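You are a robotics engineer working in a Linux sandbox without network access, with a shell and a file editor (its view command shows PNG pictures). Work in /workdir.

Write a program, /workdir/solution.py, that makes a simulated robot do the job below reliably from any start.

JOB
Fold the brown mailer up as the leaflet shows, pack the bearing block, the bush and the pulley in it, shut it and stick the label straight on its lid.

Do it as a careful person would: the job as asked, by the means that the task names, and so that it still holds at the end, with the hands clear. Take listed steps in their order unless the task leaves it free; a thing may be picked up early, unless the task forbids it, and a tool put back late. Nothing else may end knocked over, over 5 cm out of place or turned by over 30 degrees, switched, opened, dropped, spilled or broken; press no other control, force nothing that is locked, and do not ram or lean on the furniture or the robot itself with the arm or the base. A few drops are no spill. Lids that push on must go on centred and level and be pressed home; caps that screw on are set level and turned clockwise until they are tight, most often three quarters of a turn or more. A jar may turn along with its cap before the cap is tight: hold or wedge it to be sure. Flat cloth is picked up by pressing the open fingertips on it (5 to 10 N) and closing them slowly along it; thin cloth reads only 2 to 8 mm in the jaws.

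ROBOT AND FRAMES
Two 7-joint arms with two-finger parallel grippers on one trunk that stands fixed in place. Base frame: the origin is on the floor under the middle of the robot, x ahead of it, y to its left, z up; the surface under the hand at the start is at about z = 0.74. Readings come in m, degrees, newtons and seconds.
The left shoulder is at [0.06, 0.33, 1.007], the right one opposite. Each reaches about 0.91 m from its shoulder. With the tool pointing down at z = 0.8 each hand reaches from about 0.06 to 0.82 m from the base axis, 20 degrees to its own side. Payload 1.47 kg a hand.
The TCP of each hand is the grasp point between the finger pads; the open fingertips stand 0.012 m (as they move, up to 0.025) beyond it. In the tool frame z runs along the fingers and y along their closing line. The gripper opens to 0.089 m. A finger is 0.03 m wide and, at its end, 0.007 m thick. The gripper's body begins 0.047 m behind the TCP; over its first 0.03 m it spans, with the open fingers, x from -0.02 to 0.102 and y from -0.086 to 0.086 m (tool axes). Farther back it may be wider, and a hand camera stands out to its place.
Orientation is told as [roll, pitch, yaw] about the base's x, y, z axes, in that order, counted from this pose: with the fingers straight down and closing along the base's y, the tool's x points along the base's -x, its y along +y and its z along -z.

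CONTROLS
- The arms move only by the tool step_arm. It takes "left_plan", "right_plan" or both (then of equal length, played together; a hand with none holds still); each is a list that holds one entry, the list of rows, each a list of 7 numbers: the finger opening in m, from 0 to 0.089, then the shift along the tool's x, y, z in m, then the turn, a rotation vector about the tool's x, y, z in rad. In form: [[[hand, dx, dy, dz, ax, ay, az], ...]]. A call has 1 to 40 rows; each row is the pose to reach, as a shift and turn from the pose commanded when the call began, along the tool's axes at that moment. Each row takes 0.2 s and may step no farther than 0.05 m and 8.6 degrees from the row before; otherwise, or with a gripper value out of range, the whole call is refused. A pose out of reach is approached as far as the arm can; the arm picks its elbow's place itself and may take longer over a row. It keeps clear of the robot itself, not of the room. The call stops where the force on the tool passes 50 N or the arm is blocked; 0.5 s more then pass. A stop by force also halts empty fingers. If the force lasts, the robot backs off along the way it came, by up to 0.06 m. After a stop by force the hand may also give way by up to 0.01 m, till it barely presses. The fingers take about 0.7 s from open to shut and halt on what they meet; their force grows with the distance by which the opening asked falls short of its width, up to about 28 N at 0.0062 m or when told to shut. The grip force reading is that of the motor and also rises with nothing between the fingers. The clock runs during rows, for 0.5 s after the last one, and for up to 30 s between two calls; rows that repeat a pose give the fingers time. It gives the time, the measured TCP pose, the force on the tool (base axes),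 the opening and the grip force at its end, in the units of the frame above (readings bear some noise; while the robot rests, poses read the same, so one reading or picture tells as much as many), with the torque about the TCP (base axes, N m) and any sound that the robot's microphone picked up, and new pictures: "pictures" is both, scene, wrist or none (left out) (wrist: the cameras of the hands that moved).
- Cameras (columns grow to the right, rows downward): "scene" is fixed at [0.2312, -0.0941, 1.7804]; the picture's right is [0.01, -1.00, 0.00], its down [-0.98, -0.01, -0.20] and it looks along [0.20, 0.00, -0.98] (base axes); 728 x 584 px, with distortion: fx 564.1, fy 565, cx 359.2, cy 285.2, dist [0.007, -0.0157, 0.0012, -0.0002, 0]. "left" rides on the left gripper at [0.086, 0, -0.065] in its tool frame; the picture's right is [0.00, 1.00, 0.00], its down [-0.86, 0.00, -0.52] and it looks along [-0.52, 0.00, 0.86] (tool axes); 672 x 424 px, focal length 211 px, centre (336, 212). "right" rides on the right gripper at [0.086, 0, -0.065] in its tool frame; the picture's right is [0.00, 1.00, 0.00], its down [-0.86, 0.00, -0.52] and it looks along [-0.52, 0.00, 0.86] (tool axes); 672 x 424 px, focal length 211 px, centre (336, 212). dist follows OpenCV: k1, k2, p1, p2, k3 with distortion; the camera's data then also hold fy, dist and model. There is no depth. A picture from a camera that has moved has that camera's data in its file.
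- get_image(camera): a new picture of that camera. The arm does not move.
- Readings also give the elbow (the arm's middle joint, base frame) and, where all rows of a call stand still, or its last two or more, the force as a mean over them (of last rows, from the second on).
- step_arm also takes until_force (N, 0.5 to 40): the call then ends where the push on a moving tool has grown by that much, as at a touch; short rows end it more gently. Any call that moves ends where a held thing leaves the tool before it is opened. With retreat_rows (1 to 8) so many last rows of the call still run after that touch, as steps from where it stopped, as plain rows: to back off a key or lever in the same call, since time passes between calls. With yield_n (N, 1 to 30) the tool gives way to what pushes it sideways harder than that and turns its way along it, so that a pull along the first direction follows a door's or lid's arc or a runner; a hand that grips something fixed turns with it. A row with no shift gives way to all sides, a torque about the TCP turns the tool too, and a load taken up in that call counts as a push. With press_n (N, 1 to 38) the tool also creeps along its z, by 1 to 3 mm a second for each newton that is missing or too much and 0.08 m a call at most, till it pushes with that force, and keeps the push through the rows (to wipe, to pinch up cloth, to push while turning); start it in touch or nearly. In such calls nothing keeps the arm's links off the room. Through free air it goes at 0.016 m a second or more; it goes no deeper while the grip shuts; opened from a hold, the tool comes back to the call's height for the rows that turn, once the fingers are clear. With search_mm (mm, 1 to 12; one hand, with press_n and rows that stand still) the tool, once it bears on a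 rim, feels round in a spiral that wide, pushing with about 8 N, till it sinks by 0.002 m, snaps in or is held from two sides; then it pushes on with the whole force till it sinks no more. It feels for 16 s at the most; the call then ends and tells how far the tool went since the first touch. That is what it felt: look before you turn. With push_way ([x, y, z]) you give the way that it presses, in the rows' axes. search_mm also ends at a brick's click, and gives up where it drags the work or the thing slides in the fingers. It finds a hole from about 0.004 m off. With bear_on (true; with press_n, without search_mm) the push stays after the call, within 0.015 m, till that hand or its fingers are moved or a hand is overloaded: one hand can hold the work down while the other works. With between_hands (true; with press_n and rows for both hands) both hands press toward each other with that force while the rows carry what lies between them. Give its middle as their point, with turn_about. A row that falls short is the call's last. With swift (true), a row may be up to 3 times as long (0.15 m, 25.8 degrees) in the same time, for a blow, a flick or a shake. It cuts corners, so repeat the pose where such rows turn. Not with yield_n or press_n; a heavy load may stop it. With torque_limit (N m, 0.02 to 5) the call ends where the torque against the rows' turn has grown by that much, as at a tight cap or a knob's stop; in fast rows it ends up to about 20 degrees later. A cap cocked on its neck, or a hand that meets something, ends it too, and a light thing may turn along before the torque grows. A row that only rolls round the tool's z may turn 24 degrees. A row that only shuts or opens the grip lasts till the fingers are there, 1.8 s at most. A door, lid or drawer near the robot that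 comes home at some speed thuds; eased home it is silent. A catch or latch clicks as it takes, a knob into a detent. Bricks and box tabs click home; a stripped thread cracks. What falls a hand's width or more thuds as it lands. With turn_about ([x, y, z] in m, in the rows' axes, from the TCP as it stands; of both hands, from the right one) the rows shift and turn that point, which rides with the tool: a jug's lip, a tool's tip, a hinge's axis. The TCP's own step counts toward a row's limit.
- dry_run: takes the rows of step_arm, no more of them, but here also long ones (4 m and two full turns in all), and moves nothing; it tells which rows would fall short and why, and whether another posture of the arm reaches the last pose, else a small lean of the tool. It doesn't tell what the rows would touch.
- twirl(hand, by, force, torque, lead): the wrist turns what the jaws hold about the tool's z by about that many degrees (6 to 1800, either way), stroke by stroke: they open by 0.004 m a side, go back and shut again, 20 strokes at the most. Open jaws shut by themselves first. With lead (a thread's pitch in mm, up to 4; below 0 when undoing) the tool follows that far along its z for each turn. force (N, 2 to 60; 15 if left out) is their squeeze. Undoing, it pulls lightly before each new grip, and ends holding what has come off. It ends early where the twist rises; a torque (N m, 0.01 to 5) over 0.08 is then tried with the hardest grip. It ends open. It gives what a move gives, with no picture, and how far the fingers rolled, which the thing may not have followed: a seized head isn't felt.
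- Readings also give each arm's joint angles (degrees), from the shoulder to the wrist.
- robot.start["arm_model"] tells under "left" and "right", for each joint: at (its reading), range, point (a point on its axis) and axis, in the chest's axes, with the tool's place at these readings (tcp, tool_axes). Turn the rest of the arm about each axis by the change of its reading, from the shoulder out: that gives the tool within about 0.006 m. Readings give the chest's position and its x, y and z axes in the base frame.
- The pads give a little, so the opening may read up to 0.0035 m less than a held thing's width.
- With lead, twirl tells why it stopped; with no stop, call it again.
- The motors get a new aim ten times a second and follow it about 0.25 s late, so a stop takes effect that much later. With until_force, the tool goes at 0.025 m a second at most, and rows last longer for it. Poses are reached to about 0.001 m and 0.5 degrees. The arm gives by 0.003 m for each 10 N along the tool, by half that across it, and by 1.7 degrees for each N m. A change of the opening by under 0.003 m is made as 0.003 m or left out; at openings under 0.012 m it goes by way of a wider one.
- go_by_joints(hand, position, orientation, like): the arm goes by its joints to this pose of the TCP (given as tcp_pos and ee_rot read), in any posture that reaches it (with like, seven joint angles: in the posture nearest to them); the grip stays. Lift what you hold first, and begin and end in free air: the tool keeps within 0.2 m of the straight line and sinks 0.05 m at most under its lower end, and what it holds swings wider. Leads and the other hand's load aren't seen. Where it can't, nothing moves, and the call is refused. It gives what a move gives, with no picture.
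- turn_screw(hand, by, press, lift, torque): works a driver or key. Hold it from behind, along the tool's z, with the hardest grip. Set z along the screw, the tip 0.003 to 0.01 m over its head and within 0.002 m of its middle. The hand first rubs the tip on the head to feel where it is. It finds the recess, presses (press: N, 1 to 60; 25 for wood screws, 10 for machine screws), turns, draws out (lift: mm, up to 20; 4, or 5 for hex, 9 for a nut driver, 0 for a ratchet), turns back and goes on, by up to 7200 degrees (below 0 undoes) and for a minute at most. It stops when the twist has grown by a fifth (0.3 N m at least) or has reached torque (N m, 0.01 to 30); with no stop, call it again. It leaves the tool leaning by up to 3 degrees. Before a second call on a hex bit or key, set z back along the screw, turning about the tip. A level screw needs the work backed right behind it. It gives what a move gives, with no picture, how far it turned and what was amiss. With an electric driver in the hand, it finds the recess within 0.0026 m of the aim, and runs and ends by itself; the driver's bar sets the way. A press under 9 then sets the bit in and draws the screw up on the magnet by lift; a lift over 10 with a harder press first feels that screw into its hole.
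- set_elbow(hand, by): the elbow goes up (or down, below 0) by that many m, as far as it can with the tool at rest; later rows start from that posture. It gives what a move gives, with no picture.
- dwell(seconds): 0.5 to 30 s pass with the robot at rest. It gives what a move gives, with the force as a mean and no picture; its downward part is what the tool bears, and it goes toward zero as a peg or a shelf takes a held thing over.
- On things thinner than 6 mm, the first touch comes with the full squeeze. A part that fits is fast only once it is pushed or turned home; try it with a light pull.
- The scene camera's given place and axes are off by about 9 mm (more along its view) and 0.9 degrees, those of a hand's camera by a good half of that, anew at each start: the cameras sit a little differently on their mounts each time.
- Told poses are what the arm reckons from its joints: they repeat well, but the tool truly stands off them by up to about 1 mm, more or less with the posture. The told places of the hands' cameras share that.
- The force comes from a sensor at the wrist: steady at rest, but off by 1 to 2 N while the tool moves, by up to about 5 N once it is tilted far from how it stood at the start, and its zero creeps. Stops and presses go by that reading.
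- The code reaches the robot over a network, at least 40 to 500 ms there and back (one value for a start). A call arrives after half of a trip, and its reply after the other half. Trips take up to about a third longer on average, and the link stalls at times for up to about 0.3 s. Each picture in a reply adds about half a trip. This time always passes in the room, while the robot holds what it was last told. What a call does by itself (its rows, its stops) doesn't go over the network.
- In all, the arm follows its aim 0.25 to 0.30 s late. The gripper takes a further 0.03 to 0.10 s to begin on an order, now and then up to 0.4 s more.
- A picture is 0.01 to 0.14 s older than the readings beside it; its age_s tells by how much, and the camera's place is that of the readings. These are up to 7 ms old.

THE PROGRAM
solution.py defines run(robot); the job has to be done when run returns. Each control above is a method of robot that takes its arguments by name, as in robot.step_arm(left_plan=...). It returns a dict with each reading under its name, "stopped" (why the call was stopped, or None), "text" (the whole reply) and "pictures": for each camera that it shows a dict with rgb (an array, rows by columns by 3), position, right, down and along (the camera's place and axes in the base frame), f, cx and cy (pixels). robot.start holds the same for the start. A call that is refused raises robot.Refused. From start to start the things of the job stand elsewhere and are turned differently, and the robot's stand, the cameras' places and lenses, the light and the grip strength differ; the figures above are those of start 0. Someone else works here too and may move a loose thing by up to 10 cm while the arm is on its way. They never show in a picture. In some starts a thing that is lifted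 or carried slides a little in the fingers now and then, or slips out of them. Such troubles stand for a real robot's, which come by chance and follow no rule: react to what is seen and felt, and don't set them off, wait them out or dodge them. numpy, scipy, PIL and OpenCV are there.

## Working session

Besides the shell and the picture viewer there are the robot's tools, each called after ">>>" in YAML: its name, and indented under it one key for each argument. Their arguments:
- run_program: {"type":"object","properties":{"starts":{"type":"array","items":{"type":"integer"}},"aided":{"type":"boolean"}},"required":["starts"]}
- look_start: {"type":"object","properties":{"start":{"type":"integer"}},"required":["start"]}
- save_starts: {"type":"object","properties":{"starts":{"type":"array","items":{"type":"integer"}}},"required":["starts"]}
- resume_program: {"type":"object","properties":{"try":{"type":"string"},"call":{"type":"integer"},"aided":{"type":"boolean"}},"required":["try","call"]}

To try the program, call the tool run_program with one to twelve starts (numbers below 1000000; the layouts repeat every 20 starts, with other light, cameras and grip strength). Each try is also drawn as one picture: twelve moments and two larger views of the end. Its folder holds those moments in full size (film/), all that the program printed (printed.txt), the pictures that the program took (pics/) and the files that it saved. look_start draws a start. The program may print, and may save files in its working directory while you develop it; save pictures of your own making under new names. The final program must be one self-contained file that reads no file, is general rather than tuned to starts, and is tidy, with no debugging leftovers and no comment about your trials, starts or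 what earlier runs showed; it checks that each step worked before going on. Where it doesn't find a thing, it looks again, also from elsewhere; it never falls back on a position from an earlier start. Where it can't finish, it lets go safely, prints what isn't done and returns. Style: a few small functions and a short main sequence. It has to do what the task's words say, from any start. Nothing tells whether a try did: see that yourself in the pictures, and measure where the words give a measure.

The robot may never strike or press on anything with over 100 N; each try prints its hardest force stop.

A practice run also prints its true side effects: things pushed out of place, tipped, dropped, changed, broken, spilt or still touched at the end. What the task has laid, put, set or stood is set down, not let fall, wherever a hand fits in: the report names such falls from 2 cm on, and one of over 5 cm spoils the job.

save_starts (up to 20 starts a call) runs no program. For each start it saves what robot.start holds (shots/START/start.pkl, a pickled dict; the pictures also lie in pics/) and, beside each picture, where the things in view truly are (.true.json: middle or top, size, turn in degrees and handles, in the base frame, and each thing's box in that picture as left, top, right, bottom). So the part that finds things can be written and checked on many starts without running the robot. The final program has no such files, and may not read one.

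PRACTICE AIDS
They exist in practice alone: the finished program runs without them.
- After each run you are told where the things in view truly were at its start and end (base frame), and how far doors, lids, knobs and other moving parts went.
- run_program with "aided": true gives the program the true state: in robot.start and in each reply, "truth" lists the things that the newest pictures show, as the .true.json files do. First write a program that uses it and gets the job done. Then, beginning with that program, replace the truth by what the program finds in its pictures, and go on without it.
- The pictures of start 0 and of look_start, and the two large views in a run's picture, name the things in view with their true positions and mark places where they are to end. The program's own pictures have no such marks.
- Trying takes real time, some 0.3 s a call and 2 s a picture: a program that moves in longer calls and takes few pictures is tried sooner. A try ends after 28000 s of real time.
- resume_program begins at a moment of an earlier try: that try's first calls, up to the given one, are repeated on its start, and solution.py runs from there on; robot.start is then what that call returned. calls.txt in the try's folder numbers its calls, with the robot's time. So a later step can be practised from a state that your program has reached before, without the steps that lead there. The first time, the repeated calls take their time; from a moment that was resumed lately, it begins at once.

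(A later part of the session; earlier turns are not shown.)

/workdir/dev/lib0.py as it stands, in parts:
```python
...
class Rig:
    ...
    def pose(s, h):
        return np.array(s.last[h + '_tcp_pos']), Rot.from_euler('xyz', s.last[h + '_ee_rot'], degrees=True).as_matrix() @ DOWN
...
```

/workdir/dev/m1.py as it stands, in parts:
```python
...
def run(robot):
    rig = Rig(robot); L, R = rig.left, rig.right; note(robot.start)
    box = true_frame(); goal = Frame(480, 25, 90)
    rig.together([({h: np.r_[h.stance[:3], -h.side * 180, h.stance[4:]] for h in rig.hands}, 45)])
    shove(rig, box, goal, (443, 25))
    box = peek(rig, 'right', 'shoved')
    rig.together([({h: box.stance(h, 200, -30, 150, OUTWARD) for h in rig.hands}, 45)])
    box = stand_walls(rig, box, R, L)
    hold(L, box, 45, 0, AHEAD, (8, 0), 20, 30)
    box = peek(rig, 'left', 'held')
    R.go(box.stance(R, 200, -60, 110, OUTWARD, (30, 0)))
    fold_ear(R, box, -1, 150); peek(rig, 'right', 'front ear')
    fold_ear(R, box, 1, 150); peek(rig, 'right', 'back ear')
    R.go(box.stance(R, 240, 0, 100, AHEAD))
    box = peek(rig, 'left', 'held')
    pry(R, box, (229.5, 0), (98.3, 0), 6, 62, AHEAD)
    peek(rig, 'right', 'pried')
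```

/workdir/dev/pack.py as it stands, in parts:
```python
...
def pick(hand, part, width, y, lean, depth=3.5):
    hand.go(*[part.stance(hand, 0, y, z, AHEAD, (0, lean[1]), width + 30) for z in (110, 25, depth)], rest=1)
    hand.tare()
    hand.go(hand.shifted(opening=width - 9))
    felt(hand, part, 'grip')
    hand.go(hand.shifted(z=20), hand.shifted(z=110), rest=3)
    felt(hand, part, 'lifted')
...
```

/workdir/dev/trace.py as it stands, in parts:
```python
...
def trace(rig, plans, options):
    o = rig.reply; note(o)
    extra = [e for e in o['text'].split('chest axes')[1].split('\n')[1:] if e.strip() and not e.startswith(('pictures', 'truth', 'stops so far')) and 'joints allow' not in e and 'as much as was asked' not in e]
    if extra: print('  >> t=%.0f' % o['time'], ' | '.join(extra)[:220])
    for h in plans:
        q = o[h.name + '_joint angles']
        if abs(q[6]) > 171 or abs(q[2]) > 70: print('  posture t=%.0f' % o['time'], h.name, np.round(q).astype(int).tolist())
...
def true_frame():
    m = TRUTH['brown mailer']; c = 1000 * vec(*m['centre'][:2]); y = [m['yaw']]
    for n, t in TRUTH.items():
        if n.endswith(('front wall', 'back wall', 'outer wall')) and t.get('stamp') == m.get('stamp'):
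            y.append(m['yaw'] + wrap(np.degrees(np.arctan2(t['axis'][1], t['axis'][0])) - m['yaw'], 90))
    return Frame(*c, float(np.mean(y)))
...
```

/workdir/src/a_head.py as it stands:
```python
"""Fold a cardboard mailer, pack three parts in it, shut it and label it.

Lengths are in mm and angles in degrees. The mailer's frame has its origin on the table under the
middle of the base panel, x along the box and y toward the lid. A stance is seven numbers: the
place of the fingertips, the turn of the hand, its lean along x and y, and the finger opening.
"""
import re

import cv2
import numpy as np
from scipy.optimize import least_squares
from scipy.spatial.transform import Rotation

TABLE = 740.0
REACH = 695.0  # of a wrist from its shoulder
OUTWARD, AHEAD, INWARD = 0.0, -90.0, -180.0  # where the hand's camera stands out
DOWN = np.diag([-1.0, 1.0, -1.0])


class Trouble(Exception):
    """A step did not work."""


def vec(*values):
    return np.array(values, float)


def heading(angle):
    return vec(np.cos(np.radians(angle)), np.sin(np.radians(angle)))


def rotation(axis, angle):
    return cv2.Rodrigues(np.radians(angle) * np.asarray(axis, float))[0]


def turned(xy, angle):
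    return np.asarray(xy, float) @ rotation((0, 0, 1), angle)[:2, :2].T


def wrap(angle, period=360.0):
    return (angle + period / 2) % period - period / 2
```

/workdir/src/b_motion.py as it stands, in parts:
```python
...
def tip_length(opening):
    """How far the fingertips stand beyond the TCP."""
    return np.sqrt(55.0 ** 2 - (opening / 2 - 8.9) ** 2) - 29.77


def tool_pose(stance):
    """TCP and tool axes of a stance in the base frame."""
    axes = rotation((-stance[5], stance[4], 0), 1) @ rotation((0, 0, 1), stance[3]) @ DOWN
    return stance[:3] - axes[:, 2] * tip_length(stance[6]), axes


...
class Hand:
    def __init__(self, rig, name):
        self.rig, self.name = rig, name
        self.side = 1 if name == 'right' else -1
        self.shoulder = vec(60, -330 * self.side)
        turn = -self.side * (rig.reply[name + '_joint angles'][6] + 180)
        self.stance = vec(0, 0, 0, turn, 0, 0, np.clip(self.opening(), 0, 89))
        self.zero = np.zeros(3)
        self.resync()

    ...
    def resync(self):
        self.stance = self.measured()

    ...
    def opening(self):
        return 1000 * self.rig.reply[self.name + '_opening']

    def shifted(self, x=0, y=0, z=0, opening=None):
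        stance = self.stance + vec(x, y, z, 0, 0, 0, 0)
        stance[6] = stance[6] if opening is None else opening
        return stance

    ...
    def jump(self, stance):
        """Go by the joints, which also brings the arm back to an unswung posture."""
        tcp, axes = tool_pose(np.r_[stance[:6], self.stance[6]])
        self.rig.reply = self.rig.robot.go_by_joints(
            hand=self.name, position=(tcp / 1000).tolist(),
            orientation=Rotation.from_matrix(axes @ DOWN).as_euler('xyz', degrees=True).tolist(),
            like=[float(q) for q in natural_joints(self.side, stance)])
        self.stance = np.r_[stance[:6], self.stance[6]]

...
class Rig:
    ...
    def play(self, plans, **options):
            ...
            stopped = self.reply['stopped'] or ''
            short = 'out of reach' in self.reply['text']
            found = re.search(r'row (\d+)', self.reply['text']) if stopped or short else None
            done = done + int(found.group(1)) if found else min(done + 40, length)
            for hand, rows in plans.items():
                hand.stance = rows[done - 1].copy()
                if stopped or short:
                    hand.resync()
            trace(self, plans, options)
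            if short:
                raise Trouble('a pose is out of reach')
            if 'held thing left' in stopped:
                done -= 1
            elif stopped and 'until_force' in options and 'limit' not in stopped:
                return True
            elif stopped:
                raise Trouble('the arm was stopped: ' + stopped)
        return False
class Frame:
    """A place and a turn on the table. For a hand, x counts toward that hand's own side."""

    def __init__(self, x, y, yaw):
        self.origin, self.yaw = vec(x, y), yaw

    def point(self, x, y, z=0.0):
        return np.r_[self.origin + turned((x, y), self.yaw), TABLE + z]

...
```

```bash
mkdir -p /workdir/old && cd /workdir && cp -r src old/src0 && cp -r dev old/dev0 && python3 - <<'E'
s=open('src/b_motion.py').read()
s=s.replace('''    def __init__(self, x, y, yaw):
        self.origin, self.yaw = vec(x, y), yaw
''','''    def __init__(self, *pose):
        self.pose = vec(*pose)

    @property
    def origin(self):
        return self.pose[:2]

    @property
    def yaw(self):
        return self.pose[2]

    def local(self, xy):
        return turned(xy - self.origin, -self.yaw)
''')
s=s.replace("        self.zero = np.zeros(3)\n        self.resync()","        self.zero, self.mount, self.white = np.zeros(3), np.zeros(6), None\n        self.resync()")
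s=s.replace("            trace(self, plans, options)\n","")
open('src/b_motion.py','w').write(s)
E
cat > src/c_see.py <<'E'


# ---------------------------------------------------------------- seeing

PLAN = np.mgrid[120:900:2.0, -720:780:2.0].transpose(1, 2, 0)  # the places that a plan of the table shows
MOUNT = vec(4, 4, 4, 0.5, 0.5, 0.5)  # how far a camera may sit from its told place and axes


def sample(image, pixels, outside=0.0):
    return cv2.remap(image.astype('f4'), pixels.astype('f4'), None, cv2.INTER_LINEAR, borderValue=outside)


class View:
    """A picture of a hand's camera, with its colours counted against that of the table."""

    def __init__(self, hand, picture):
        self.hand, self.focal, self.centre = hand, picture['f'], vec(picture['cx'], picture['cy'])
        self.position = 1000 * vec(*picture['position'])
        self.axes = vec(picture['right'], picture['down'], picture['along'])
        rgb = picture['rgb'].astype('f4')
        if hand.white is None:
            table = sample(rgb, self.pixels(np.insert(PLAN[140:290, 135:610], 2, TABLE, -1))).reshape(-1, 3)
            hand.white = np.median(table[table[:, 2] >= np.percentile(table[:, 2], 60)], 0)
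        self.light = rgb[..., 2] / hand.white[2]
        red, green, blue = np.log(cv2.GaussianBlur(rgb / hand.white, (0, 0), 0.8) + 0.03).transpose(2, 0, 1)
        warm, yellow = red - green, green - blue
        self.card = (warm > 0.03) & (warm < 0.35) & (warm + yellow > 0.2) & (yellow < 0.5)
        self.dark = (np.maximum(red, blue) < np.log(0.45)) & ~self.card
        self.bare = (abs(warm + yellow) < 0.2) & ~self.dark
        self.colours = {'blue': (warm + yellow < -0.8) & (yellow < -0.3), 'red': warm > 0.7,
                        'brass': (yellow > 0.55) & (warm > 0.05) & (warm < 0.5)}
        self.clear = ~self.hidden()

    def hidden(self):
        """The pixels that the robot's own hands take up."""
        other = self.hand.rig.other(self.hand)
        tcp, axes = tool_pose(other.stance)
        body = tcp + np.mgrid[-45:46:90, -55:56:110, -400:-39:360].reshape(3, -1).T @ axes.T
        row = np.indices(self.light.shape)[0] / self.centre[1]
        return (self.cover([body]) > 0) | (row > 1.75) | (self.dark & (row > 1.05))

    def pixels(self, points):
        local = ((points - self.position) @ self.axes.T - self.hand.mount[:3]) @ rotation(self.hand.mount[3:], 1)
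        return self.centre + self.focal * local[..., :2] / np.maximum(local[..., 2:], 20)

    def cover(self, solids):
        """The pixels that convex solids, given by their corners, take up."""
        mask = np.zeros(self.light.shape, 'u1')
        for corners in self.pixels(np.asarray(solids)):
            cv2.fillConvexPoly(mask, cv2.convexHull(np.rint(8 * corners).astype('i4')), 1, shift=3)
        return mask

    def outline(self, solids):
        """Points on the silhouette of solids, as weights of their corners, and its normals there."""
        corners = self.pixels(solids)
        ahead = (solids - self.position) @ self.axes[2] > 30
        weights, normals = [np.zeros((0, *ahead.shape))], [np.zeros((0, 2))]
        for index, points in enumerate(corners):
            hull = cv2.convexHull(points.astype('f4'), returnPoints=False).ravel()
            for a, b in zip(hull, np.roll(hull, -1)):
                along = points[b] - points[a]
                count = int(min(np.linalg.norm(along) / 5, 40) * ahead[index, [a, b]].all())
                if count:
                    weights.append(np.zeros((count, *ahead.shape)))
                    weights[-1][:, index, [a, b]] = np.linspace((1, 0), (0, 1), 2 * count + 1)[1::2]
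                    normals.append(np.tile(vec(along[1], -along[0]) / np.linalg.norm(along), (count, 1)))
        weights, normals = np.concatenate(weights).reshape(-1, ahead.size), np.concatenate(normals)
        if not len(normals):
            return weights, normals
        beside = (weights @ corners.reshape(-1, 2))[:, None] + normals[:, None] * vec(2, 5)[:, None]
        free = sample(self.cover(solids) | ~self.clear, beside, 1).max(1) < 0.5
        return weights[free], normals[free]

    def edges(self, thing, reach):
        """Match the silhouette of a thing with the edges that lie within so many pixels of it."""
        solids = thing.solids()
        weights, normals = self.outline(solids)
        points = weights @ self.pixels(solids).reshape(-1, 2)
        if not len(points):
            return weights, normals, points
        offsets = np.arange(-reach - 2.5, reach + 2.6, 0.5)
        across = points[:, None] + normals[:, None] * offsets[:, None]
        light, inside, outside = (sample(image, across) for image in thing.contrast(self))
        rise = cv2.GaussianBlur(light[:, 6:-4] - light[:, 4:-6], (5, 1), 1)
        rows, best = np.arange(len(rise)), np.argmax(rise * inside[:, :-10] * outside[:, 10:], 1)
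        before, peak, after = (rise[rows, np.clip(best + step, 0, rise.shape[1] - 1)] for step in (-1, 0, 1))
        found = (peak > 0.06) & (peak > np.maximum(before, after)) & (inside[rows, best] * outside[rows, best + 10] > 0.5)
        offset = offsets[best + 5] + 0.25 * (after - before) / np.maximum(2 * peak - before - after, 1e-6)
        return weights[found], normals[found], (points + normals * offset[:, None])[found]


def fit_edges(thing, views, spread, hands=()):
    """Move a thing, and the cameras of these hands, till its silhouette lies on the pictures' edges.

    The spread tells how far each number of its pose may be off. Gives each view's count of edge points that fit.
    """
    states = [thing.pose] + [hand.mount for hand in hands]
    expected, spread = np.concatenate([thing.pose] + [0 * MOUNT] * len(hands)), np.concatenate([spread] + [MOUNT] * len(hands))
    free = spread > 0

    def misses(change):
        values = expected.copy()
        values[free] += change * spread[free]
        for state, part in zip(states, np.split(values, np.cumsum([len(state) for state in states]))):
            state[:] = part
        solids = thing.solids()
        return [((weights @ view.pixels(solids).reshape(-1, 2) - targets) * normals).sum(1)
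                for view, (weights, normals, targets) in zip(views, matches)]

    change = (np.concatenate(states) - expected)[free] / spread[free]
    for reach in (8, 6, 4, 2.5):
        matches = [view.edges(thing, reach) for view in views]
        change = least_squares(lambda c: np.concatenate([*misses(c), c]), change, loss='cauchy', f_scale=reach / 4, max_nfev=12).x
    return [int((abs(miss) < 1).sum()) for miss in misses(change)]


def plan_of(views, z, pick):
    """How many of the views show something at each place of the plan, as a share, at height z."""
    shown, seen = 0, 1e-3
    for view in views:
        pixels = view.pixels(np.insert(PLAN, 2, TABLE + z, -1))
        shown, seen = shown + sample(pick(view) & view.clear, pixels), seen + sample(view.clear, pixels)
    return shown / seen


def find_edge(views):
    """How far ahead the table begins."""
    table = plan_of(views, 0, lambda view: view.bare | view.card)[:200, 260:460]
    return PLAN[np.argmax(np.cumsum(0.4 - table.mean(1))), 0, 0]


def find_part(views, colour, z=8.0):
    """The frame of a part with y along its length, or None."""
    plan = plan_of(views, z, lambda view: view.colours[colour]) > 0.4
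    ground = plan_of(views, z, lambda view: view.bare | view.card)
    found = []
    for contour in cv2.findContours(plan.astype('u1'), cv2.RETR_EXTERNAL, cv2.CHAIN_APPROX_NONE)[0]:
        column, row = contour[:, 0].T
        middle, (width, length), angle = cv2.minAreaRect(PLAN[row, column].astype('f4'))
        around = ground[max(row.min() - 8, 0):row.max() + 8, max(column.min() - 8, 0):column.max() + 8]
        if 12 < min(width, length) and 24 < max(width, length) < 100 and around.mean() > 0.35:
            found.append((width * length, Frame(*middle, 90 + wrap(angle + 90 * (width > length) - 90, 180))))
    return max(found, key=lambda item: item[0])[1] if found else None


# ---------------------------------------------------------------- the mailer and the label

EAR = [(95, 57.5), (145, 57.5), (145, 99), (121, 113.5), (95, 113.5)]
PANELS = {  # what each hangs on, where its crease lies, and its corners where x > 0
    'base': (None, (0, -1), [(98.3, -54), (98.3, 54)]),
    'front wall': ('base', (0, -54), [(95, -54), (95, -117)]),
    'back wall': ('base', (0, 54), [(95, 54), (95, 117)]),
    'lid': ('back wall', (0, 117), [(87, 117), (87, 221.5)]),
    'tuck': ('lid', (0, 221.5), [(82, 221.5), (82, 259), (76, 273), (62, 279)]),
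    'front ear': ('front wall', (95, 0), [(x, -y) for x, y in EAR]),
    'back ear': ('back wall', (95, 0), EAR),
    'outer wall': ('base', (98.3, 0), [(98.3, -55), (161.4, -55), (161.4, 55), (98.3, 55)]),
    'ridge': ('outer wall', (161.4, 0), [(161.4, -55), (168.3, -55), (168.3, 55), (161.4, 55)]),
    'inner wall': ('ridge', (168.3, 0), [(168.3, -51), (229.5, -48), (229.5, 48), (168.3, 51)]),
    'wing': ('lid', (87, 0), [(87, 120), (105, 125), (120, 138), (133, 155), (140, 172), (140, 197), (87, 215)]),
}
FLAPS = [(name, side) for name, panel in PANELS.items() for side in ((1, -1) if panel[1][0] else (0,))]


def slab(name, side):
    """The corners of a panel of the flat blank, counted from the middle of the card's thickness."""
    corners = vec(*PANELS[name][2])
    corners = corners * (-side, 1) if side else np.r_[corners, corners * (-1, 1)]
    return vec(*[(x, y, z) for x, y in np.resize(corners, (8, 2)) for z in (-1.5, 1.5)])


class Mailer(Frame):
    """Its pose goes on with the angle of each flap; a flap is a panel's name and the side of the hand beside it."""
    slabs = [slab(*flap) for flap in FLAPS]

    def __init__(self, x, y, yaw):
        super().__init__(x, y, yaw, *[0] * len(FLAPS))

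    def __getitem__(self, flap):
        return self.pose[3 + FLAPS.index(flap)]

    def __setitem__(self, flap, angle):
        self.pose[3 + FLAPS.index(flap)] = angle

    def solids(self):
        placed = {(None, 0): (rotation((0, 0, 1), self.yaw), self.point(0, 0, 1.5))}
        for (name, side), angle in zip(FLAPS, self.pose[3:]):
            parent, (x, y), _ = PANELS[name]
            axes, origin = placed.get((parent, side)) or placed[parent, 0]
            crease = vec(-side * x, y, 0)
            fold = rotation((np.sign(y), side, 0), angle)
            placed[name, side] = axes @ fold, origin + axes @ (crease - fold @ crease)
        return vec(*[corners @ placed[flap][0].T + placed[flap][1] for flap, corners in zip(FLAPS, self.slabs)])

    def contrast(self, view):
        """What rises from inside the silhouette to outside, what shows inside and what outside."""
        return view.light, view.card | view.dark, view.bare

    def search(self, views, indices, choices):
        """Take the values for these numbers of the pose at which it best covers the card in the views."""
        gains = [np.where(view.card, 1, np.where(view.dark, -0.1, -1)).astype('f4') * view.clear for view in views]

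        def gain(values):
            self.pose[indices] = values
            solids = self.solids()
            covers = [view.cover(solids) for view in views]
            return sum(cv2.mean(gain, cover)[0] * cv2.countNonZero(cover) for gain, cover in zip(gains, covers))

        gain(max(choices, key=gain))

    def seek(self, views, span, turn):
        """Search so far round its present place, and then in ever finer steps."""
        for step in (48, 24, 12, 6, 3):
            shifts, turns = (step * np.arange(-count, count + 1) for count in (span // step, 4 * turn // step))
            self.search(views, [0, 1, 2], [self.pose[:3] + (x, y, a / 4) for x in shifts for y in shifts for a in turns])
            span, turn = step, step / 4


class Label(Frame):
    """The label lying level at a height, with y toward its foot."""

    def __init__(self, x, y, yaw, z):
        super().__init__(x, y, yaw)
        self.z = z

    def solids(self):
        return vec([self.point(x, y, self.z) for x in (-45, 45) for y in (-33, 33)])

    def contrast(self, view):
        return -view.light, view.bare, view.card | view.dark


def find_label(views):
    """The label on its feeder, known by the feeder's dark top behind it, or None."""
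    dark = plan_of(views, 75, lambda view: view.dark)[:, :330].astype('f4')
    found = []
    for yaw in range(40, 141, 5):
        x, y = turned(np.mgrid[-130:131:2, -130:131:2].transpose(1, 2, 0), -yaw).transpose(2, 0, 1)
        top = (abs(x) < 60) & (abs(y + 54) < 54) & ~((abs(x) < 45) & (y > -33))
        _, likeness, _, (column, row) = cv2.minMaxLoc(cv2.matchTemplate(dark, top.astype('f4'), cv2.TM_CCOEFF_NORMED))
        found.append((likeness, *PLAN[row + 65, column + 65], yaw))
    likeness, *pose = max(found)
    return Label(*pose, 75.5) if likeness > 0.45 else None
E
cat > t5.py <<'E'
import sys,pickle,json,glob,time
src=''.join(open('src/'+f).read() for f in ('a_head.py','b_motion.py','c_see.py'))
exec(src)
np.set_printoptions(precision=1,suppress=True,linewidth=200)
class R: pass
for s in map(int,sys.argv[1:]):
    r=R(); r.start=pickle.load(open(f'shots/{s}/start.pkl','rb')); rig=Rig(r)
    T={t['name']:t for f in glob.glob(f'shots/{s}/pics/*.true.json') for t in json.load(open(f))['things']}
    t0=time.time()
    views=[View(h,r.start['pictures'][h.name]) for h in rig.hands]
    box=Mailer(500,0,0); box.seek(views,200,180); t1=time.time()
    tr=lambda n,d=0:vec(*(1000*np.array(T[n]['centre'][:2])),T[n]['yaw']+d)
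    err=lambda f,n,d=0,p=360: None if f is None else np.r_[f.origin-tr(n)[:2],wrap(f.yaw-tr(n,d)[2],p)]
    e0=err(box,'brown mailer')
    n=fit_edges(box,views,np.r_[20,20,5,np.zeros(len(FLAPS))],rig.hands); t2=time.time()
    lab=find_label(views)
    print(s,'%.1f %.1f'%(t1-t0,t2-t1),e0,err(box,'brown mailer'),n,'edge',find_edge(views),'label',err(lab,'label',180),'parts',err(find_part(views,'blue'),'bearing block',90,180),*[None if f is None else f.origin-tr(n)[:2] for f,n in((find_part(views,'brass'),'bush'),(find_part(views,'red'),'pulley'))])
E
python3 t5.py $(seq 0 19)
```

```text
0 2.1 0.2 [ 3.   0.  -0.8] [ 4.4 -1.1 -0.5] [147, 139] edge 278.0 label [221.  67.  53.] parts [ 3.7 -0.8  0.1] [4. 0.] [4. 0.]
1 2.3 0.2 [1.  5.  0.2] [1.  5.2 0.3] [141, 178] edge 278.0 label [170. 170. -49.] parts [ 0.8  2.8 -0.1] [-3.8  2.7] [0. 6.]
2 2.2 0.2 [ 6.   3.  -0.2] [-1.6  1.5  0.7] [97, 112] edge 320.0 label [-137.  -56.   61.] parts [-1.4  5.1  0.5] [-6.  0.] [-1.4  2.1]
3 2.3 0.2 [-6.   2.  -0.5] [ 1.3  0.5 -0.1] [148, 149] edge 236.0 label [-18.  39.  59.] parts [ 1.8  2.7 -0.6] [ 1. -2.] [ 2.9 -1.4]
4 2.3 0.2 [-9.   3.  -0.2] [-6.9 -0.4 -0. ] [124, 136] edge 266.0 label [-83.  39.  18.] parts [-3.8 -0.5 -0.5] [-8. -6.] [-4. -4.]
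5 2.3 0.2 [-3.  -6.   0.2] [-3.5 -1.   0. ] [128, 124] edge 320.0 label [185. -85.  12.] parts [-2.8 -0.6  0.4] [-6.5 -0.5] [-3.  2.]
6 2.2 0.2 [-7. -2. -1.] [-0.7 -2.7 -0.4] [117, 131] edge 272.0 label [249. 208. -24.] parts [ 0.2 -1.3 -0.3] [-2.4 -4.6] [-0.2  0.4]
7 2.3 0.2 [3.  4.  0.2] [ 1.1  2.8 -0.1] [137, 128] edge 258.0 label [305.  12. -62.] parts [ 2.  4. -1.] [2. 2.] [2. 5.]
8 2.1 0.2 [-8.  -7.   0.2] [-5.6 -3.6 -0.1] [117, 147] edge 316.0 label [-64.  97.   5.] parts [-4.2 -0.7 -1. ] [-9.5 -6.4] [-4. -2.]
9 2.1 0.2 [ 1. -9. -1.] [-0.8 -4.9 -0.6] [125, 146] edge 222.0 label [278. -48.   8.] parts [ 2.9 -1.9 -1.2] [ 1.8 -5.4] [ 3. -4.]
10 2.1 0.2 [-4. -3. -1.] [-2.  -1.4 -0.6] [105, 152] edge 322.0 label [266. 165.  56.] parts [ 0.2 -1.1 -0.1] [-3. -5.] [-1.2 -0.6]
11 2.3 0.2 [-6.  -4.   0.2] [-1.2 -2.1  0.1] [151, 134] edge 222.0 label [197.  39.  26.] parts [ 1.1 -2.8 -1. ] [ 1. -4.] [-0.2 -1.8]
12 2.3 0.2 [0.  7.  0.8] [3.9 6.9 0.6] [113, 124] edge 326.0 label [284.  90. -10.] parts [ 1.6 11.2  0.2] [0. 7.] [2. 8.]
13 2.3 0.2 [3.  3.  0.8] [2.8 0.9 0.6] [139, 129] edge 272.0 label [281. -77. -14.] parts [1.3 0.9 1.6] [ 1. -4.] [0. 1.]
14 2.2 0.2 [ 2.   2.  -0.5] [-0.   3.4 -0.4] [101, 142] edge 274.0 label [361. -77.  -7.] parts [0.2 5.1 0.2] [-2.7 -0.2] [0. 5.]
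15 2.2 0.2 [-1.   7.  -0.2] [0.5 1.9 0.1] [133, 129] edge 288.0 label [335. -93. -16.] parts [ 0.8  2.9 -1. ] [-1. -3.] [0.1 2.2]
16 2.2 0.2 [-4.  -3.   0.5] [-1.2 -1.5  0.3] [137, 139] edge 222.0 label [302. 166. -10.] parts [-0.7 -4.3 -0.2] [-4.5 -6.9] [-2.  1.]
17 2.4 0.2 [-3.   5.   0.5] [-4.7  1.4  0.3] [112, 145] edge 268.0 label [-85.  63.  53.] parts [-3.  3. -2.] [-6. -2.] [-4.  4.]
18 2.3 0.2 [-5.  -7.   0.2] [-3.8 -0.8  0.1] [151, 135] edge 270.0 label [ 243. -113.   75.] parts [-4.2  1.7 -2. ] [-4. -3.] [-4.5  0.5]
19 2.3 0.2 [3. 9. 0.] [-4.4  5.5 -0.3] [74, 105] edge 408.0 label [-11. 189. -11.] parts [-4.3  8.   0.2] [-6.  5.] [-3.4  7. ]
```

```bash
cd /workdir && cat > t6.py <<'E'
exec(open('t5.py').read().split('for s in')[0])
ims=[]
for s in (0,3,9,13,16,19):
    r=R(); r.start=pickle.load(open(f'shots/{s}/start.pkl','rb')); rig=Rig(r)
    views=[View(h,r.start['pictures'][h.name]) for h in rig.hands]
    im=np.stack([plan_of(views,75,f) for f in (lambda v:v.dark,lambda v:v.bare,lambda v:v.card)],-1)
    ims.append((im[::-1,::-1]*255).astype('u1'))
cv2.imwrite('pics/a.png',np.vstack([np.hstack(ims[i:i+2]) for i in (0,2,4)]))
E
python3 t6.py
```

```text
(no output)
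```

View /workdir/pics/a.png

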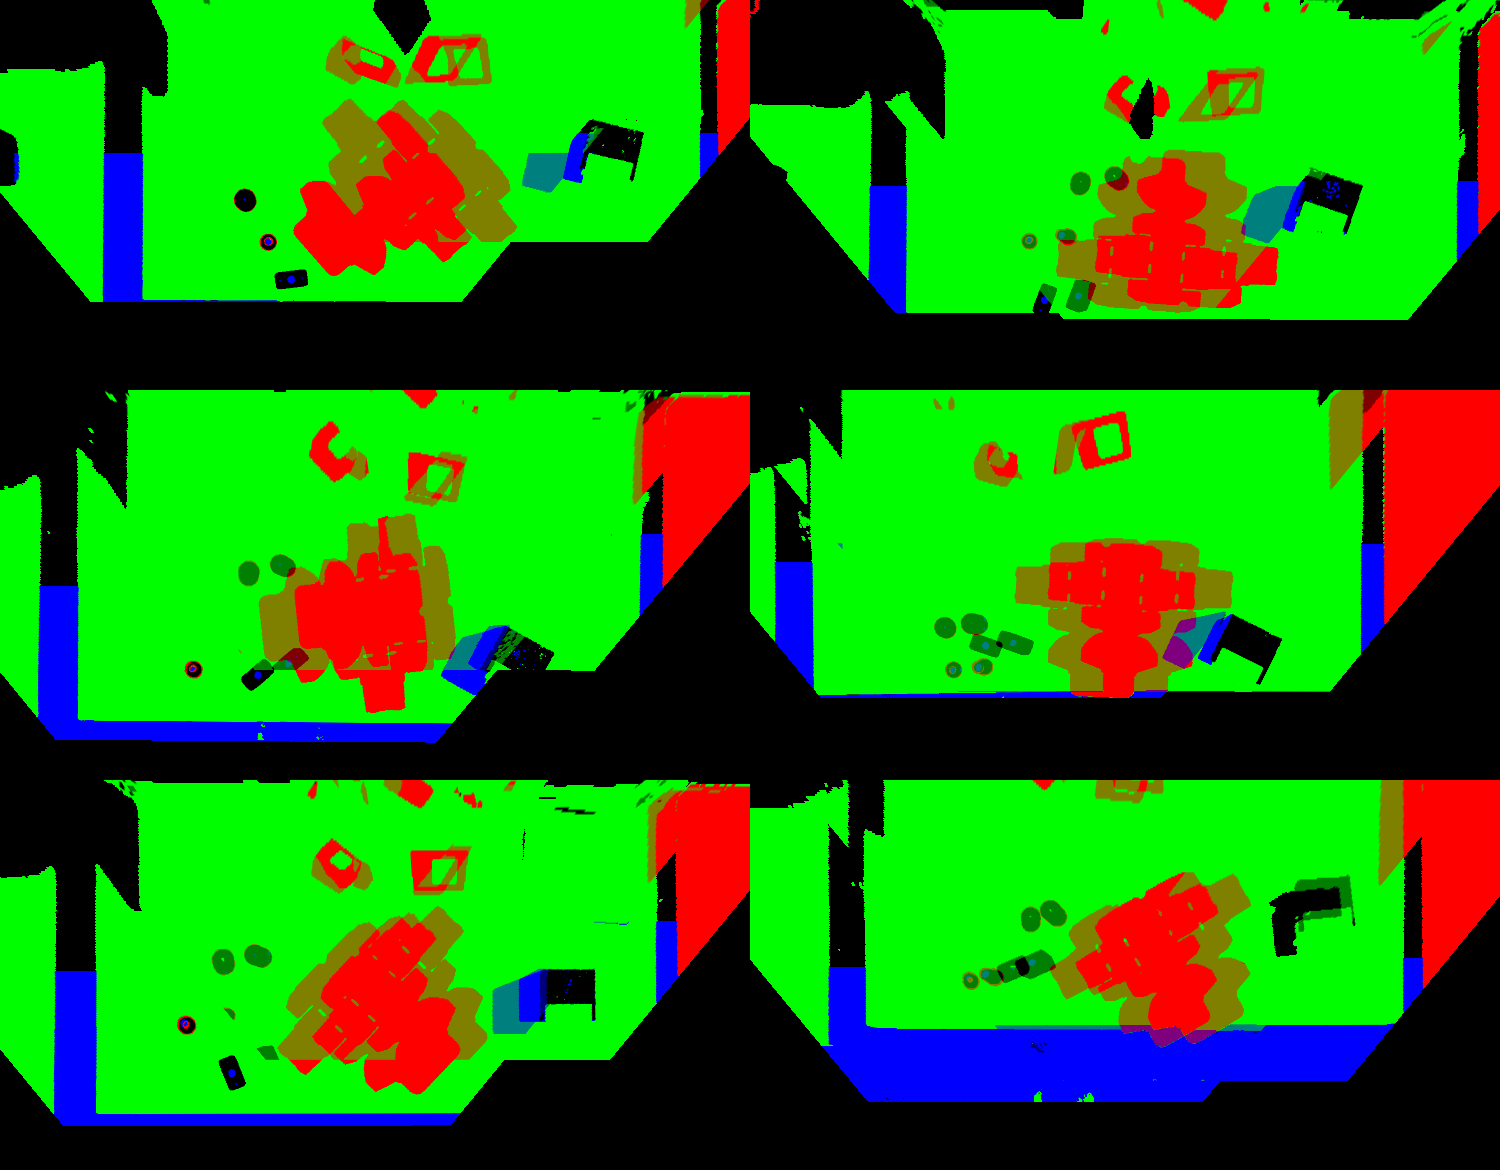

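```bash
cd /workdir && python3 - <<'E'
s=open('src/c_see.py').read()
s=s.replace("self.dark = (np.maximum(red, blue) < np.log(0.45)) & ~self.card","self.dark = (red < np.log(0.52)) & (green < np.log(0.6)) & ~self.card")
s=s.replace("self.bare = (abs(warm + yellow) < 0.2) & ~self.dark","self.bare = (np.abs([warm, yellow, warm + yellow]).max(0) < 0.2) & ~self.dark")
a=s.index('def find_label')
s=s[:a]+'''def find_label(views):
    """The label on its feeder, known by the feeder's dark top behind it, or None."""
    dark = plan_of(views, 75, lambda view: view.dark)[:, :380].astype('f4')
    found = []
    for yaw in range(40, 141, 4):
        x, y = turned(np.mgrid[-150:151:2, -150:151:2].transpose(1, 2, 0), -yaw).transpose(2, 0, 1)
        label, top = (abs(x) < 45) & (abs(y) < 33), (abs(x) < 60) & (abs(y + 54) < 54)
        around = (abs(x) < 75) & (abs(y + 40) < 85) & ~top & ~label
        pattern = sum(weight * area / area.sum() for weight, area in ((1, top & ~label), (-0.6, label), (-0.6, around)))
        _, likeness, _, (column, row) = cv2.minMaxLoc(cv2.matchTemplate(dark, pattern.astype('f4'), cv2.TM_CCORR))
        found.append((likeness, *PLAN[row + 75, column + 75], yaw))
    likeness, *pose = max(found)
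    print(round(likeness, 2), end=' ')
    return Label(*pose, 75.5) if likeness > 0.45 else None
'''
open('src/c_see.py','w').write(s)
E
sed -i 's/lab=find_label(views)/lab=find_label(views); e1=err(lab,"label",180); m=lab and fit_edges(lab,views,vec(9,9,5))/; s/'"'"'label'"'"',err(lab/'"'"'label'"'"',e1,m,err(lab/' t5.py; python3 t5.py $(seq 0 39) | cut -c1-250
```

```text
0.6 0 2.3 0.2 [ 3.   0.  -0.8] [ 4.4 -1.1 -0.5] [147, 139] edge 278.0 label [-9.  1.  3.] [0, 9] [-8.7  2.3 -1.6] parts [ 3.7 -0.8  0.1] [4. 0.] [4. 0.]
0.27 1 2.4 0.2 [1.  5.  0.2] [1.  5.2 0.3] [141, 178] edge 278.0 label None None None parts [ 0.8  2.8 -0.1] [-3.8  2.7] [0. 6.]
0.43 2 2.2 0.2 [ 6.   3.  -0.2] [-1.5  1.6  0.7] [98, 112] edge 320.0 label None None None parts None [-6.  0.] [-2.  5.]
0.66 3 2.2 0.2 [-6.   2.  -0.5] [ 1.3  0.5 -0.1] [148, 149] edge 236.0 label [-4.  3.  1.] [0, 21] [ 1.4 -0.8 -0.5] parts [ 1.8  2.7 -0.6] [ 1. -2.] [ 2.9 -1.4]
0.37 4 2.2 0.2 [-9.   3.  -0.2] [-6.9 -0.3 -0. ] [121, 135] edge 268.0 label None None None parts [-24.2   1.  -87.5] [-7.9 -6.1] [-4. -4.]
0.86 5 2.3 0.2 [-3.  -6.   0.2] [-3.5 -1.   0. ] [128, 124] edge 320.0 label [-5.  3.  0.] [0, 27] [-2.7  0.6 -0.4] parts [-2.8 -0.6  0.4] [-6.5 -0.5] [-3.  2.]
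0.73 6 2.2 0.2 [-7. -2. -1.] [-0.7 -2.7 -0.4] [117, 131] edge 272.0 label [-1.  0.  2.] [0, 26] [ 1.  -3.2 -0.3] parts [ 0.2 -1.3 -0.3] [-2.4 -4.6] [0. 1.]
0.83 7 2.2 0.2 [3.  4.  0.2] [ 1.1  2.8 -0.1] [137, 128] edge 258.0 label [1. 6. 0.] [0, 21] [2.  1.4 0.3] parts [ 2.  4. -1.] [2. 2.] [2. 5.]
0.54 8 2.2 0.2 [-8.  -7.   0.2] [-5.6 -3.6 -0.1] [117, 147] edge 318.0 label [-16.   3.  40.] [0, 3] [-5.3  3.5 40.1] parts [-17.  -1.  13.] [-9. -8.] [-4. -2.]
0.67 9 2.2 0.2 [ 1. -9. -1.] [-0.8 -4.9 -0.6] [125, 146] edge 222.0 label [-2. -2. 30.] [3, 1] [-4.3 -6.7 38.1] parts [ 2.9 -1.9 -1.2] [ 1.8 -5.4] [ 3. -4.]
0.77 10 2.3 0.2 [-4. -3. -1.] [-2.  -1.4 -0.6] [106, 152] edge 322.0 label [-4.  1.  0.] [0, 23] [-2.5 -2.5 -0.8] parts [ 0.2 -1.  -0.4] [-3. -5.] [0. 1.]
0.61 11 2.2 0.2 [-6.  -4.   0.2] [-1.1 -2.1  0.1] [151, 134] edge 222.0 label [-65. 113. -34.] [0, 2] [-66.3 113.2 -31.3] parts [-0.7 -1.4 -1.5] [ 1. -4.] [ 1.9 -0.9]
0.79 12 2.3 0.2 [0.  7.  0.8] [3.9 6.9 0.6] [113, 124] edge 326.0 label [ 6. 10.  3.] [0, 19] [7.2 7.3 0.7] parts [-16.  11. -25.] [-1.  7.] [2. 8.]
0.82 13 2.3 0.2 [3.  3.  0.8] [2.8 0.9 0.6] [138, 129] edge 274.0 label [3. 1. 4.] [0, 27] [ 3.3  0.9 -0.1] parts [1.3 0.9 1.6] [ 1. -4.] [0. 1.]
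0.83 14 2.2 0.2 [ 2.   2.  -0.5] [ 0.   3.4 -0.4] [100, 142] edge 274.0 label [1. 5. 0.] [0, 30] [ 1.5  2.1 -0.2] parts [ 0.3  5.6 -0.4] [-2.7 -0.2] [0. 5.]
0.79 15 2.3 0.2 [-1.   7.  -0.2] [0.5 2.  0.1] [132, 130] edge 288.0 label [-1.  1.  4.] [0, 27] [1.2 1.1 0.1] parts [ 0.8  2.9 -1. ] [-1. -2.] [0. 3.]
0.84 16 2.3 0.2 [-4.  -3.   0.5] [-1.2 -1.5  0.3] [137, 139] edge 224.0 label [-2.  0.  2.] [0, 26] [-0.1 -2.6  0.4] parts [-0.7 -4.3 -0.2] [-4.5 -6.9] [-2.  1.]
0.68 17 2.3 0.2 [-3.   5.   0.5] [-4.7  1.4  0.3] [112, 145] edge 268.0 label [-1.  1. -1.] [11, 19] [-5.7  1.1 -0.3] parts [-3.  3. -2.] [-6. -2.] [-4.  4.]
0.27 18 2.4 0.2 [-5.  -7.   0.2] [-3.8 -0.9  0.1] [151, 135] edge 270.0 label None None None parts [-4.2  1.7 -2. ] [-4. -3.] [-4.5  0.5]
0.66 19 2.5 0.2 [3. 9. 0.] [-4.4  5.5 -0.3] [74, 105] edge 408.0 label [-289.  -85.   44.] [0, 0] [-289.  -85.   44.] parts [-4.4  7.8 -0.8] [-6.  5.] [-3.4  7. ]
0.23 20 2.3 0.2 [ 0.  -6.  -1.5] [-1.5 -6.2 -0.9] [169, 139] edge 272.0 label None None None parts [ 0.4 -1.8 -0.7] [ 0.3 -5.9] [ 1. -5.]
0.42 21 2.4 0.2 [-2.   5.   0.2] [ 0.4  2.8 -0.1] [94, 153] edge 274.0 label None None None parts [ 5.1  0.8 -2.8] [ 0.1 -0.5] [1.5 2.5]
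0.22 22 2.3 0.2 [-6.   0.   0.5] [-3.9 -2.4  0.3] [114, 181] edge 320.0 label None None None parts None [-5.9 -3.9] [-0.5 -0.7]
0.72 23 2.3 0.2 [ 0.  -4.   0.2] [2.4 1.9 0.5] [142, 143] edge 246.0 label [2. 1. 5.] [17, 21] [6.  1.6 0.3] parts [1.4 2.9 0. ] [0. 0.] [3. 2.]
0.28 24 2.3 0.2 [-3.  -3.   0.5] [-4.5 -3.4  0.2] [133, 150] edge 270.0 label None None None parts [-35.   2. -78.] [-7. -4.] [-4. -2.]
0.37 25 2.3 0.2 [ 3.  -2.  -0.5] [ 2.2 -2.9 -0.3] [147, 134] edge 326.0 label None None None parts [ 2.3 -1.5  2.2] [ 2.4 -5.8] [ 3.9 -2.7]
0.47 26 2.2 0.2 [ 2.   4.  -0.2] [-2.3  2.6 -0.5] [145, 113] edge 272.0 label [-45. 120. -34.] [0, 1] [-45. 120. -34.] parts [-2.2  4.8 -1.3] [-5.  2.] [0. 5.]
0.85 27 2.2 0.2 [0.  6.  0.2] [-2.6  4.   0.2] [103, 133] edge 222.0 label [-1.  8.  0.] [0, 25] [0.8 3.9 0.6] parts [-3.4  1.9  1.7] [-6.  3.] [-4.  6.]
0.52 28 2.3 0.2 [-5.  -4.  -0.5] [-3.7 -3.5 -0.1] [116, 148] edge 334.0 label [-41.  21.   0.] [0, 0] [-41.  21.   0.] parts [-12.8  -0.3   9.2] [-8.5 -6.3] [-2. -2.]
0.81 29 2.2 0.2 [ 4.   3.  -0.2] [0.9 3.6 0.2] [151, 161] edge 272.0 label [2. 2. 2.] [0, 33] [ 3.   2.1 -0.2] parts [-0.   4.8 -0.4] [-1.  1.] [0.5 5.5]
0.77 30 2.4 0.2 [ 2.   3.  -0.2] [-2.9 -0.7 -0. ] [145, 136] edge 322.0 label [-2. -2.  5.] [0, 27] [ 0.7 -1.   0.8] parts [-3.7  0.4  0.9] [-8. -1.] [-4.  2.]
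0.74 31 2.5 0.2 [-9.  -4.   0.2] [-6.8 -2.9  0.4] [143, 126] edge 216.0 label [-5. -1.  2.] [0, 22] [-4.6 -3.7  0.7] parts [-7.1 -2.5 -0.6] [-6. -3.] [-7.5 -2.5]
0.79 32 2.6 0.2 [3. 1. 0.] [ 1.  -1.8  0.2] [120, 164] edge 324.0 label [2. 0. 3.] [0, 28] [ 2.  -1.8  0.3] parts None [-2.1 -3.3] [ 2.  -1.5]
0.73 33 2.4 0.2 [-6.  -3.   0.8] [ 1.6 -3.   0.3] [110, 113] edge 274.0 label [ 1. -1.  4.] [22, 24] [ 1.3 -1.6 -0.5] parts [ 2.1 -2.9  0. ] [ 1. -7.] [ 1.5 -3.5]
0.79 34 2.5 0.3 [-1.  -4.   0.2] [ 2.5 -6.4 -0.5] [123, 139] edge 294.0 label [ 3. -7.  4.] [0, 33] [ 4.4 -7.7 -0.5] parts [ 3.8 -3.3 -0. ] [ 1. -8.] [ 1. -5.]
0.79 35 2.6 0.2 [ 5.  -2.   1.2] [ 1.2 -5.5  0.3] [100, 145] edge 274.0 label [ 1. -7.  4.] [0, 33] [ 2.5 -6.6  0.2] parts [ 0.9 -3.9 -0.2] [-1. -5.] [ 0.7 -3.9]
0.83 36 2.5 0.2 [-4.  -3.   0.5] [-1.2 -1.3  0.2] [140, 100] edge 222.0 label [-2.  2. -2.] [0, 21] [-1.9 -3.9 -0.2] parts [-1.2  0.1 -0.6] [-4. -3.] [-2. -0.]
0.43 37 2.6 0.3 [  6.  -16.   -0.5] [  3.2 -10.9  -0.9] [127, 142] edge 278.0 label None None None parts [ 7. -9. -2.] [  3. -12.] [  5. -12.]
0.42 38 2.6 0.3 [-2.  -1.   0.2] [-4.5 -0.7  0.3] [116, 143] edge 270.0 label None None None parts [-5.8  1.8 -0.5] [-5. -3.] [-4.5  0.7]
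0.66 39 2.6 0.2 [0. 3. 0.] [ 0.3  1.1 -0.2] [99, 94] edge 412.0 label [-289. -139.   44.] [0, 0] [-289. -139.   44.] parts [-0.2  3.4  0.6] [-4.  1.] [1.8 5.1]
```

```bash
cd /workdir && python3 - <<'E'
s=open('src/c_see.py').read()
a=s.index('    def hidden'); b=s.index('    def pixels')
s=s[:a]+'''    def hidden(self):
        """The pixels that the robot's own hands take up."""
        fingers = self.cover([finger for hand in self.hand.rig.hands for finger in hand.solids()[:2]])
        bodies = self.cover(self.hand.rig.other(self.hand).solids()[2:])
        bodies[int(1.75 * self.centre[1]):] = 1
        return (fingers & self.dark | bodies) > 0

'''+s[b:]
open('src/c_see.py','w').write(s)
s=open('src/b_motion.py').read()
s=s.replace('''    def shifted(self''','''    def solids(self):
        """The corners of generous shapes round each finger and round the gripper's body."""
        tcp, axes = tool_pose(self.stance)
        pad, tip = self.opening() / 2, tip_length(self.opening())
        finger = vec(*[(x, y, z) for x in (-22, 22) for y, z in ((pad - 6, tip + 6), (pad + 14, tip + 6), (pad / 2 - 6, -55), (pad + 60, -55))])
        body = np.mgrid[-45:46:90, -55:56:110, -400:-39:360].reshape(3, -1).T
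        return tcp + vec(finger, finger * (1, -1, 1), body) @ axes.T

    def shifted(self''')
open('src/b_motion.py','w').write(s)
E
python3 t5.py $(seq 0 39) | cut -d' ' -f1,2,5- | sed 's/^\([^[]*\)\[[^]]*\]/\1/' | cut -c1-200
```

```text
0.76 0  [ 4.4 -1.1 -0.5] [147, 139] edge 278.0 label [ 3. -1.  3.] [0, 28] [ 4.  -1.  -0.6] parts [ 3.7 -0.8  0.1] [4. 0.] [4. 0.]
0.61 1  [1.  5.2 0.3] [141, 178] edge 278.0 label [-56.  42.  16.] [0, 6] [-64.5  41.4  -0.3] parts [ 0.8  2.8 -0.1] [-3.4  4.4] [0. 6.]
0.64 2  [-1.5  1.5  0.7] [98, 112] edge 320.0 label [5. 2. 3.] [21, 5] [0.8 1.8 1.7] parts [-2.  6.  3.] [-6.  0.] [-2.  5.]
0.78 3  [ 1.3  0.5 -0.1] [148, 149] edge 236.0 label [0. 1. 1.] [0, 21] [ 1.4 -0.8 -0.5] parts [ 1.8  2.7 -0.6] [ 1. -2.] [ 2.9 -1.4]
0.46 4  [-6.9 -0.3 -0. ] [121, 136] edge 268.0 label [-83. 119. -39.] [1, 2] [-86.  119.4 -24.1] parts [-5.3 -0.2 -0.5] [-7.9 -6.1] [-4. -4.]
0.81 5  [-3.5 -1.   0. ] [128, 124] edge 320.0 label [-3.  3.  0.] [0, 27] [-2.7  0.6 -0.4] parts [-2.8 -0.6  0.4] [-6.5 -0.5] [-3.  2.]
0.73 6  [-0.7 -2.7 -0.4] [117, 131] edge 272.0 label [-1.  0.  2.] [0, 26] [ 1.  -3.2 -0.3] parts [ 0.2 -1.3 -0.3] [-2.4 -4.6] [-0.4 -2.2]
0.83 7  [ 1.1  2.8 -0.1] [137, 128] edge 258.0 label [1. 6. 0.] [0, 21] [2.  1.4 0.3] parts [ 2.  4. -1.] [2. 2.] [2. 5.]
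0.78 8  [-5.6 -3.6 -0.1] [117, 147] edge 318.0 label [-6. -3.  4.] [0, 23] [-3.8 -3.3  0.3] parts [-4.2 -0.7 -1. ] [-8.2 -4.7] [-4. -2.]
0.67 9  [-0.8 -4.9 -0.6] [125, 146] edge 222.0 label [-2. -2. 30.] [3, 1] [-4.3 -6.7 38.1] parts [ 2.9 -1.9 -1.2] [ 1.8 -5.4] [ 3. -4.]
0.77 10  [-2.  -1.4 -0.6] [106, 152] edge 322.0 label [-4.  1.  0.] [0, 23] [-2.5 -2.5 -0.8] parts [ 0.2 -1.  -0.4] [-3. -5.] [-0.5 -0.6]
0.81 11  [-1.2 -2.1  0.1] [151, 134] edge 222.0 label [-3. -1.  2.] [0, 17] [-1.4 -3.8  0.3] parts [ 1.1 -2.8 -1. ] [ 1. -4.] [-0.  -2.4]
0.78 12  [3.9 6.9 0.6] [113, 124] edge 326.0 label [ 6. 10.  3.] [0, 19] [7.2 7.3 0.7] parts [ 1.6 11.2  0.2] [0. 7.] [2. 8.]
0.82 13  [2.8 0.9 0.6] [138, 129] edge 274.0 label [3. 1. 4.] [0, 27] [ 3.3  0.9 -0.1] parts [1.3 0.9 1.6] [ 1. -4.] [0. 1.]
0.83 14  [ 0.   3.4 -0.4] [100, 142] edge 274.0 label [1. 5. 0.] [0, 30] [ 1.5  2.1 -0.2] parts [ 0.3  5.6 -0.4] [-2.7 -0.2] [0. 5.]
0.79 15  [0.5 2.  0.1] [132, 130] edge 288.0 label [-1.  1.  4.] [0, 27] [1.2 1.1 0.1] parts [ 0.8  2.9 -1. ] [-1. -2.] [0. 3.]
0.84 16  [-1.2 -1.5  0.3] [137, 139] edge 224.0 label [ 0. -2.  2.] [0, 26] [-0.1 -2.6  0.4] parts [-0.7 -4.3 -0.2] [-4.5 -6.9] [-2.  1.]
0.68 17  [-4.7  1.4  0.3] [112, 145] edge 268.0 label [-5. -1.  3.] [23, 23] [-5.3  1.1  0. ] parts [-3.  3. -2.] [-6. -2.] [-4.  4.]
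0.49 18  [-3.8 -0.9  0.1] [151, 135] edge 270.0 label [-1.  1.  0.] [0, 30] [-3.2 -0.3  0.1] parts [-4.2  1.7 -2. ] [-4. -3.] [-4.5  0.5]
0.68 19  [-4.4  5.5 -0.3] [74, 105] edge 408.0 label [-7.  7.  4.] [14, 12] [-5.7  6.4 -0.2] parts [-4.3  8.   0.2] [-6.  5.] [-3.4  7. ]
0.34 20  [-1.5 -6.2 -0.9] [169, 139] edge 272.0 label None None None parts [ 0.4 -1.8 -0.7] [ 0.3 -5.9] [ 1. -5.]
0.46 21  [ 0.4  2.8 -0.1] [94, 153] edge 274.0 label [-48. 138. -64.] [0, 0] [-48. 138. -64.] parts [ 5.1  0.8 -2.8] [0. 0.] [1.5 2.5]
0.39 22  [-3.9 -2.4  0.3] [114, 181] edge 320.0 label None None None parts [-2.1  1.   0.3] [-5.9 -3.9] [-2.3 -1.5]
0.72 23  [2.4 1.9 0.5] [142, 143] edge 246.0 label [4. 1. 5.] [17, 21] [6.1 1.6 0.3] parts [1.4 2.9 0. ] [0. 0.] [3. 2.]
0.76 24  [-4.5 -3.4  0.2] [133, 151] edge 270.0 label [-5. -3.  5.] [9, 16] [-3.6 -3.2 -0.1] parts [-2.2 -2.7 -2. ] [-7. -4.] [-4. -2.]
0.53 25  [ 2.2 -2.9 -0.3] [147, 134] edge 326.0 label [-81. 133. -64.] [0, 7] [-78.9 123.1 -90.3] parts [ 2.3 -1.5  2.2] [ 2.4 -5.8] [ 4.2 -3.4]
0.67 26  [-2.3  2.6 -0.5] [145, 113] edge 272.0 label [1. 2. 2.] [0, 17] [0.4 0.7 0.4] parts [-2.2  4.8 -1.3] [-5.  2.] [0. 5.]
0.84 27  [-2.6  4.   0.2] [103, 133] edge 222.0 label [-1.  8.  0.] [0, 25] [0.8 3.9 0.6] parts [-3.4  1.9  1.7] [-6.  3.] [-4.  6.]
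0.7 28  [-3.7 -3.5 -0.1] [116, 148] edge 334.0 label [-3. -3.  4.] [0, 18] [-1.1 -3.3  0.2] parts [-1.4 -1.   0.5] [-6. -5.] [-2. -2.]
0.81 29  [0.9 3.6 0.2] [151, 161] edge 272.0 label [2. 2. 2.] [0, 33] [ 3.   2.1 -0.2] parts [-0.   4.8 -0.4] [-1.  1.] [0.5 5.5]
0.79 30  [-2.9 -0.7 -0. ] [145, 136] edge 322.0 label [ 0. -2.  5.] [0, 27] [ 0.7 -1.   0.8] parts [-3.7  0.4  0.9] [-8. -1.] [-2.8  1.4]
0.83 31  [-6.8 -2.9  0.4] [143, 126] edge 216.0 label [-5. -1.  2.] [0, 22] [-4.6 -3.7  0.7] parts [-5.6 -3.3  0. ] [-6. -3.] [-7.5 -2.5]
0.8 32  [ 1.  -1.8  0.2] [120, 164] edge 324.0 label [2. 0. 3.] [0, 28] [ 2.  -1.8  0.3] parts [ 1.7  0.2 -0.1] [-1.6 -3.6] [ 2.  -1.5]
0.73 33  [ 1.6 -3.   0.3] [110, 113] edge 274.0 label [ 1. -1.  4.] [22, 24] [ 1.3 -1.6 -0.5] parts [ 2.1 -2.9  0. ] [ 1. -7.] [ 1.5 -3.5]
0.79 34  [ 2.5 -6.4 -0.5] [123, 139] edge 294.0 label [ 3. -7.  4.] [0, 33] [ 4.4 -7.7 -0.5] parts [ 3.8 -3.3 -0. ] [ 1. -8.] [ 1. -5.]
0.79 35  [ 1.2 -5.5  0.3] [100, 145] edge 274.0 label [ 1. -7.  4.] [0, 33] [ 2.5 -6.6  0.2] parts [ 0.9 -3.9 -0.2] [-1. -5.] [ 0.7 -3.9]
0.83 36  [-1.2 -1.3  0.2] [140, 100] edge 222.0 label [-2.  2. -2.] [0, 21] [-1.9 -3.9 -0.2] parts [-1.2  0.1 -0.6] [-4. -3.] [-2. -0.]
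0.48 37  [  3.2 -10.9  -0.9] [127, 142] edge 278.0 label [  -5. -119.   83.] [0, 8] [  -4.  -117.4   88.9] parts [ 7. -9. -2.] [  3. -14.] [  5. -12.]
0.68 38  [-4.5 -0.7  0.3] [116, 143] edge 270.0 label [-1. -3.  4.] [23, 24] [-2.3 -0.5  0.8] parts [-5.8  1.8 -0.5] [-5. -3.] [-4.5  0.7]
0.66 39  [ 0.3  1.1 -0.2] [99, 94] edge 412.0 label [-289. -139.   44.] [0, 0] [-289. -139.   44.] parts [-0.2  3.4  0.6] [-4.  1.] [1.9 5.4]
```

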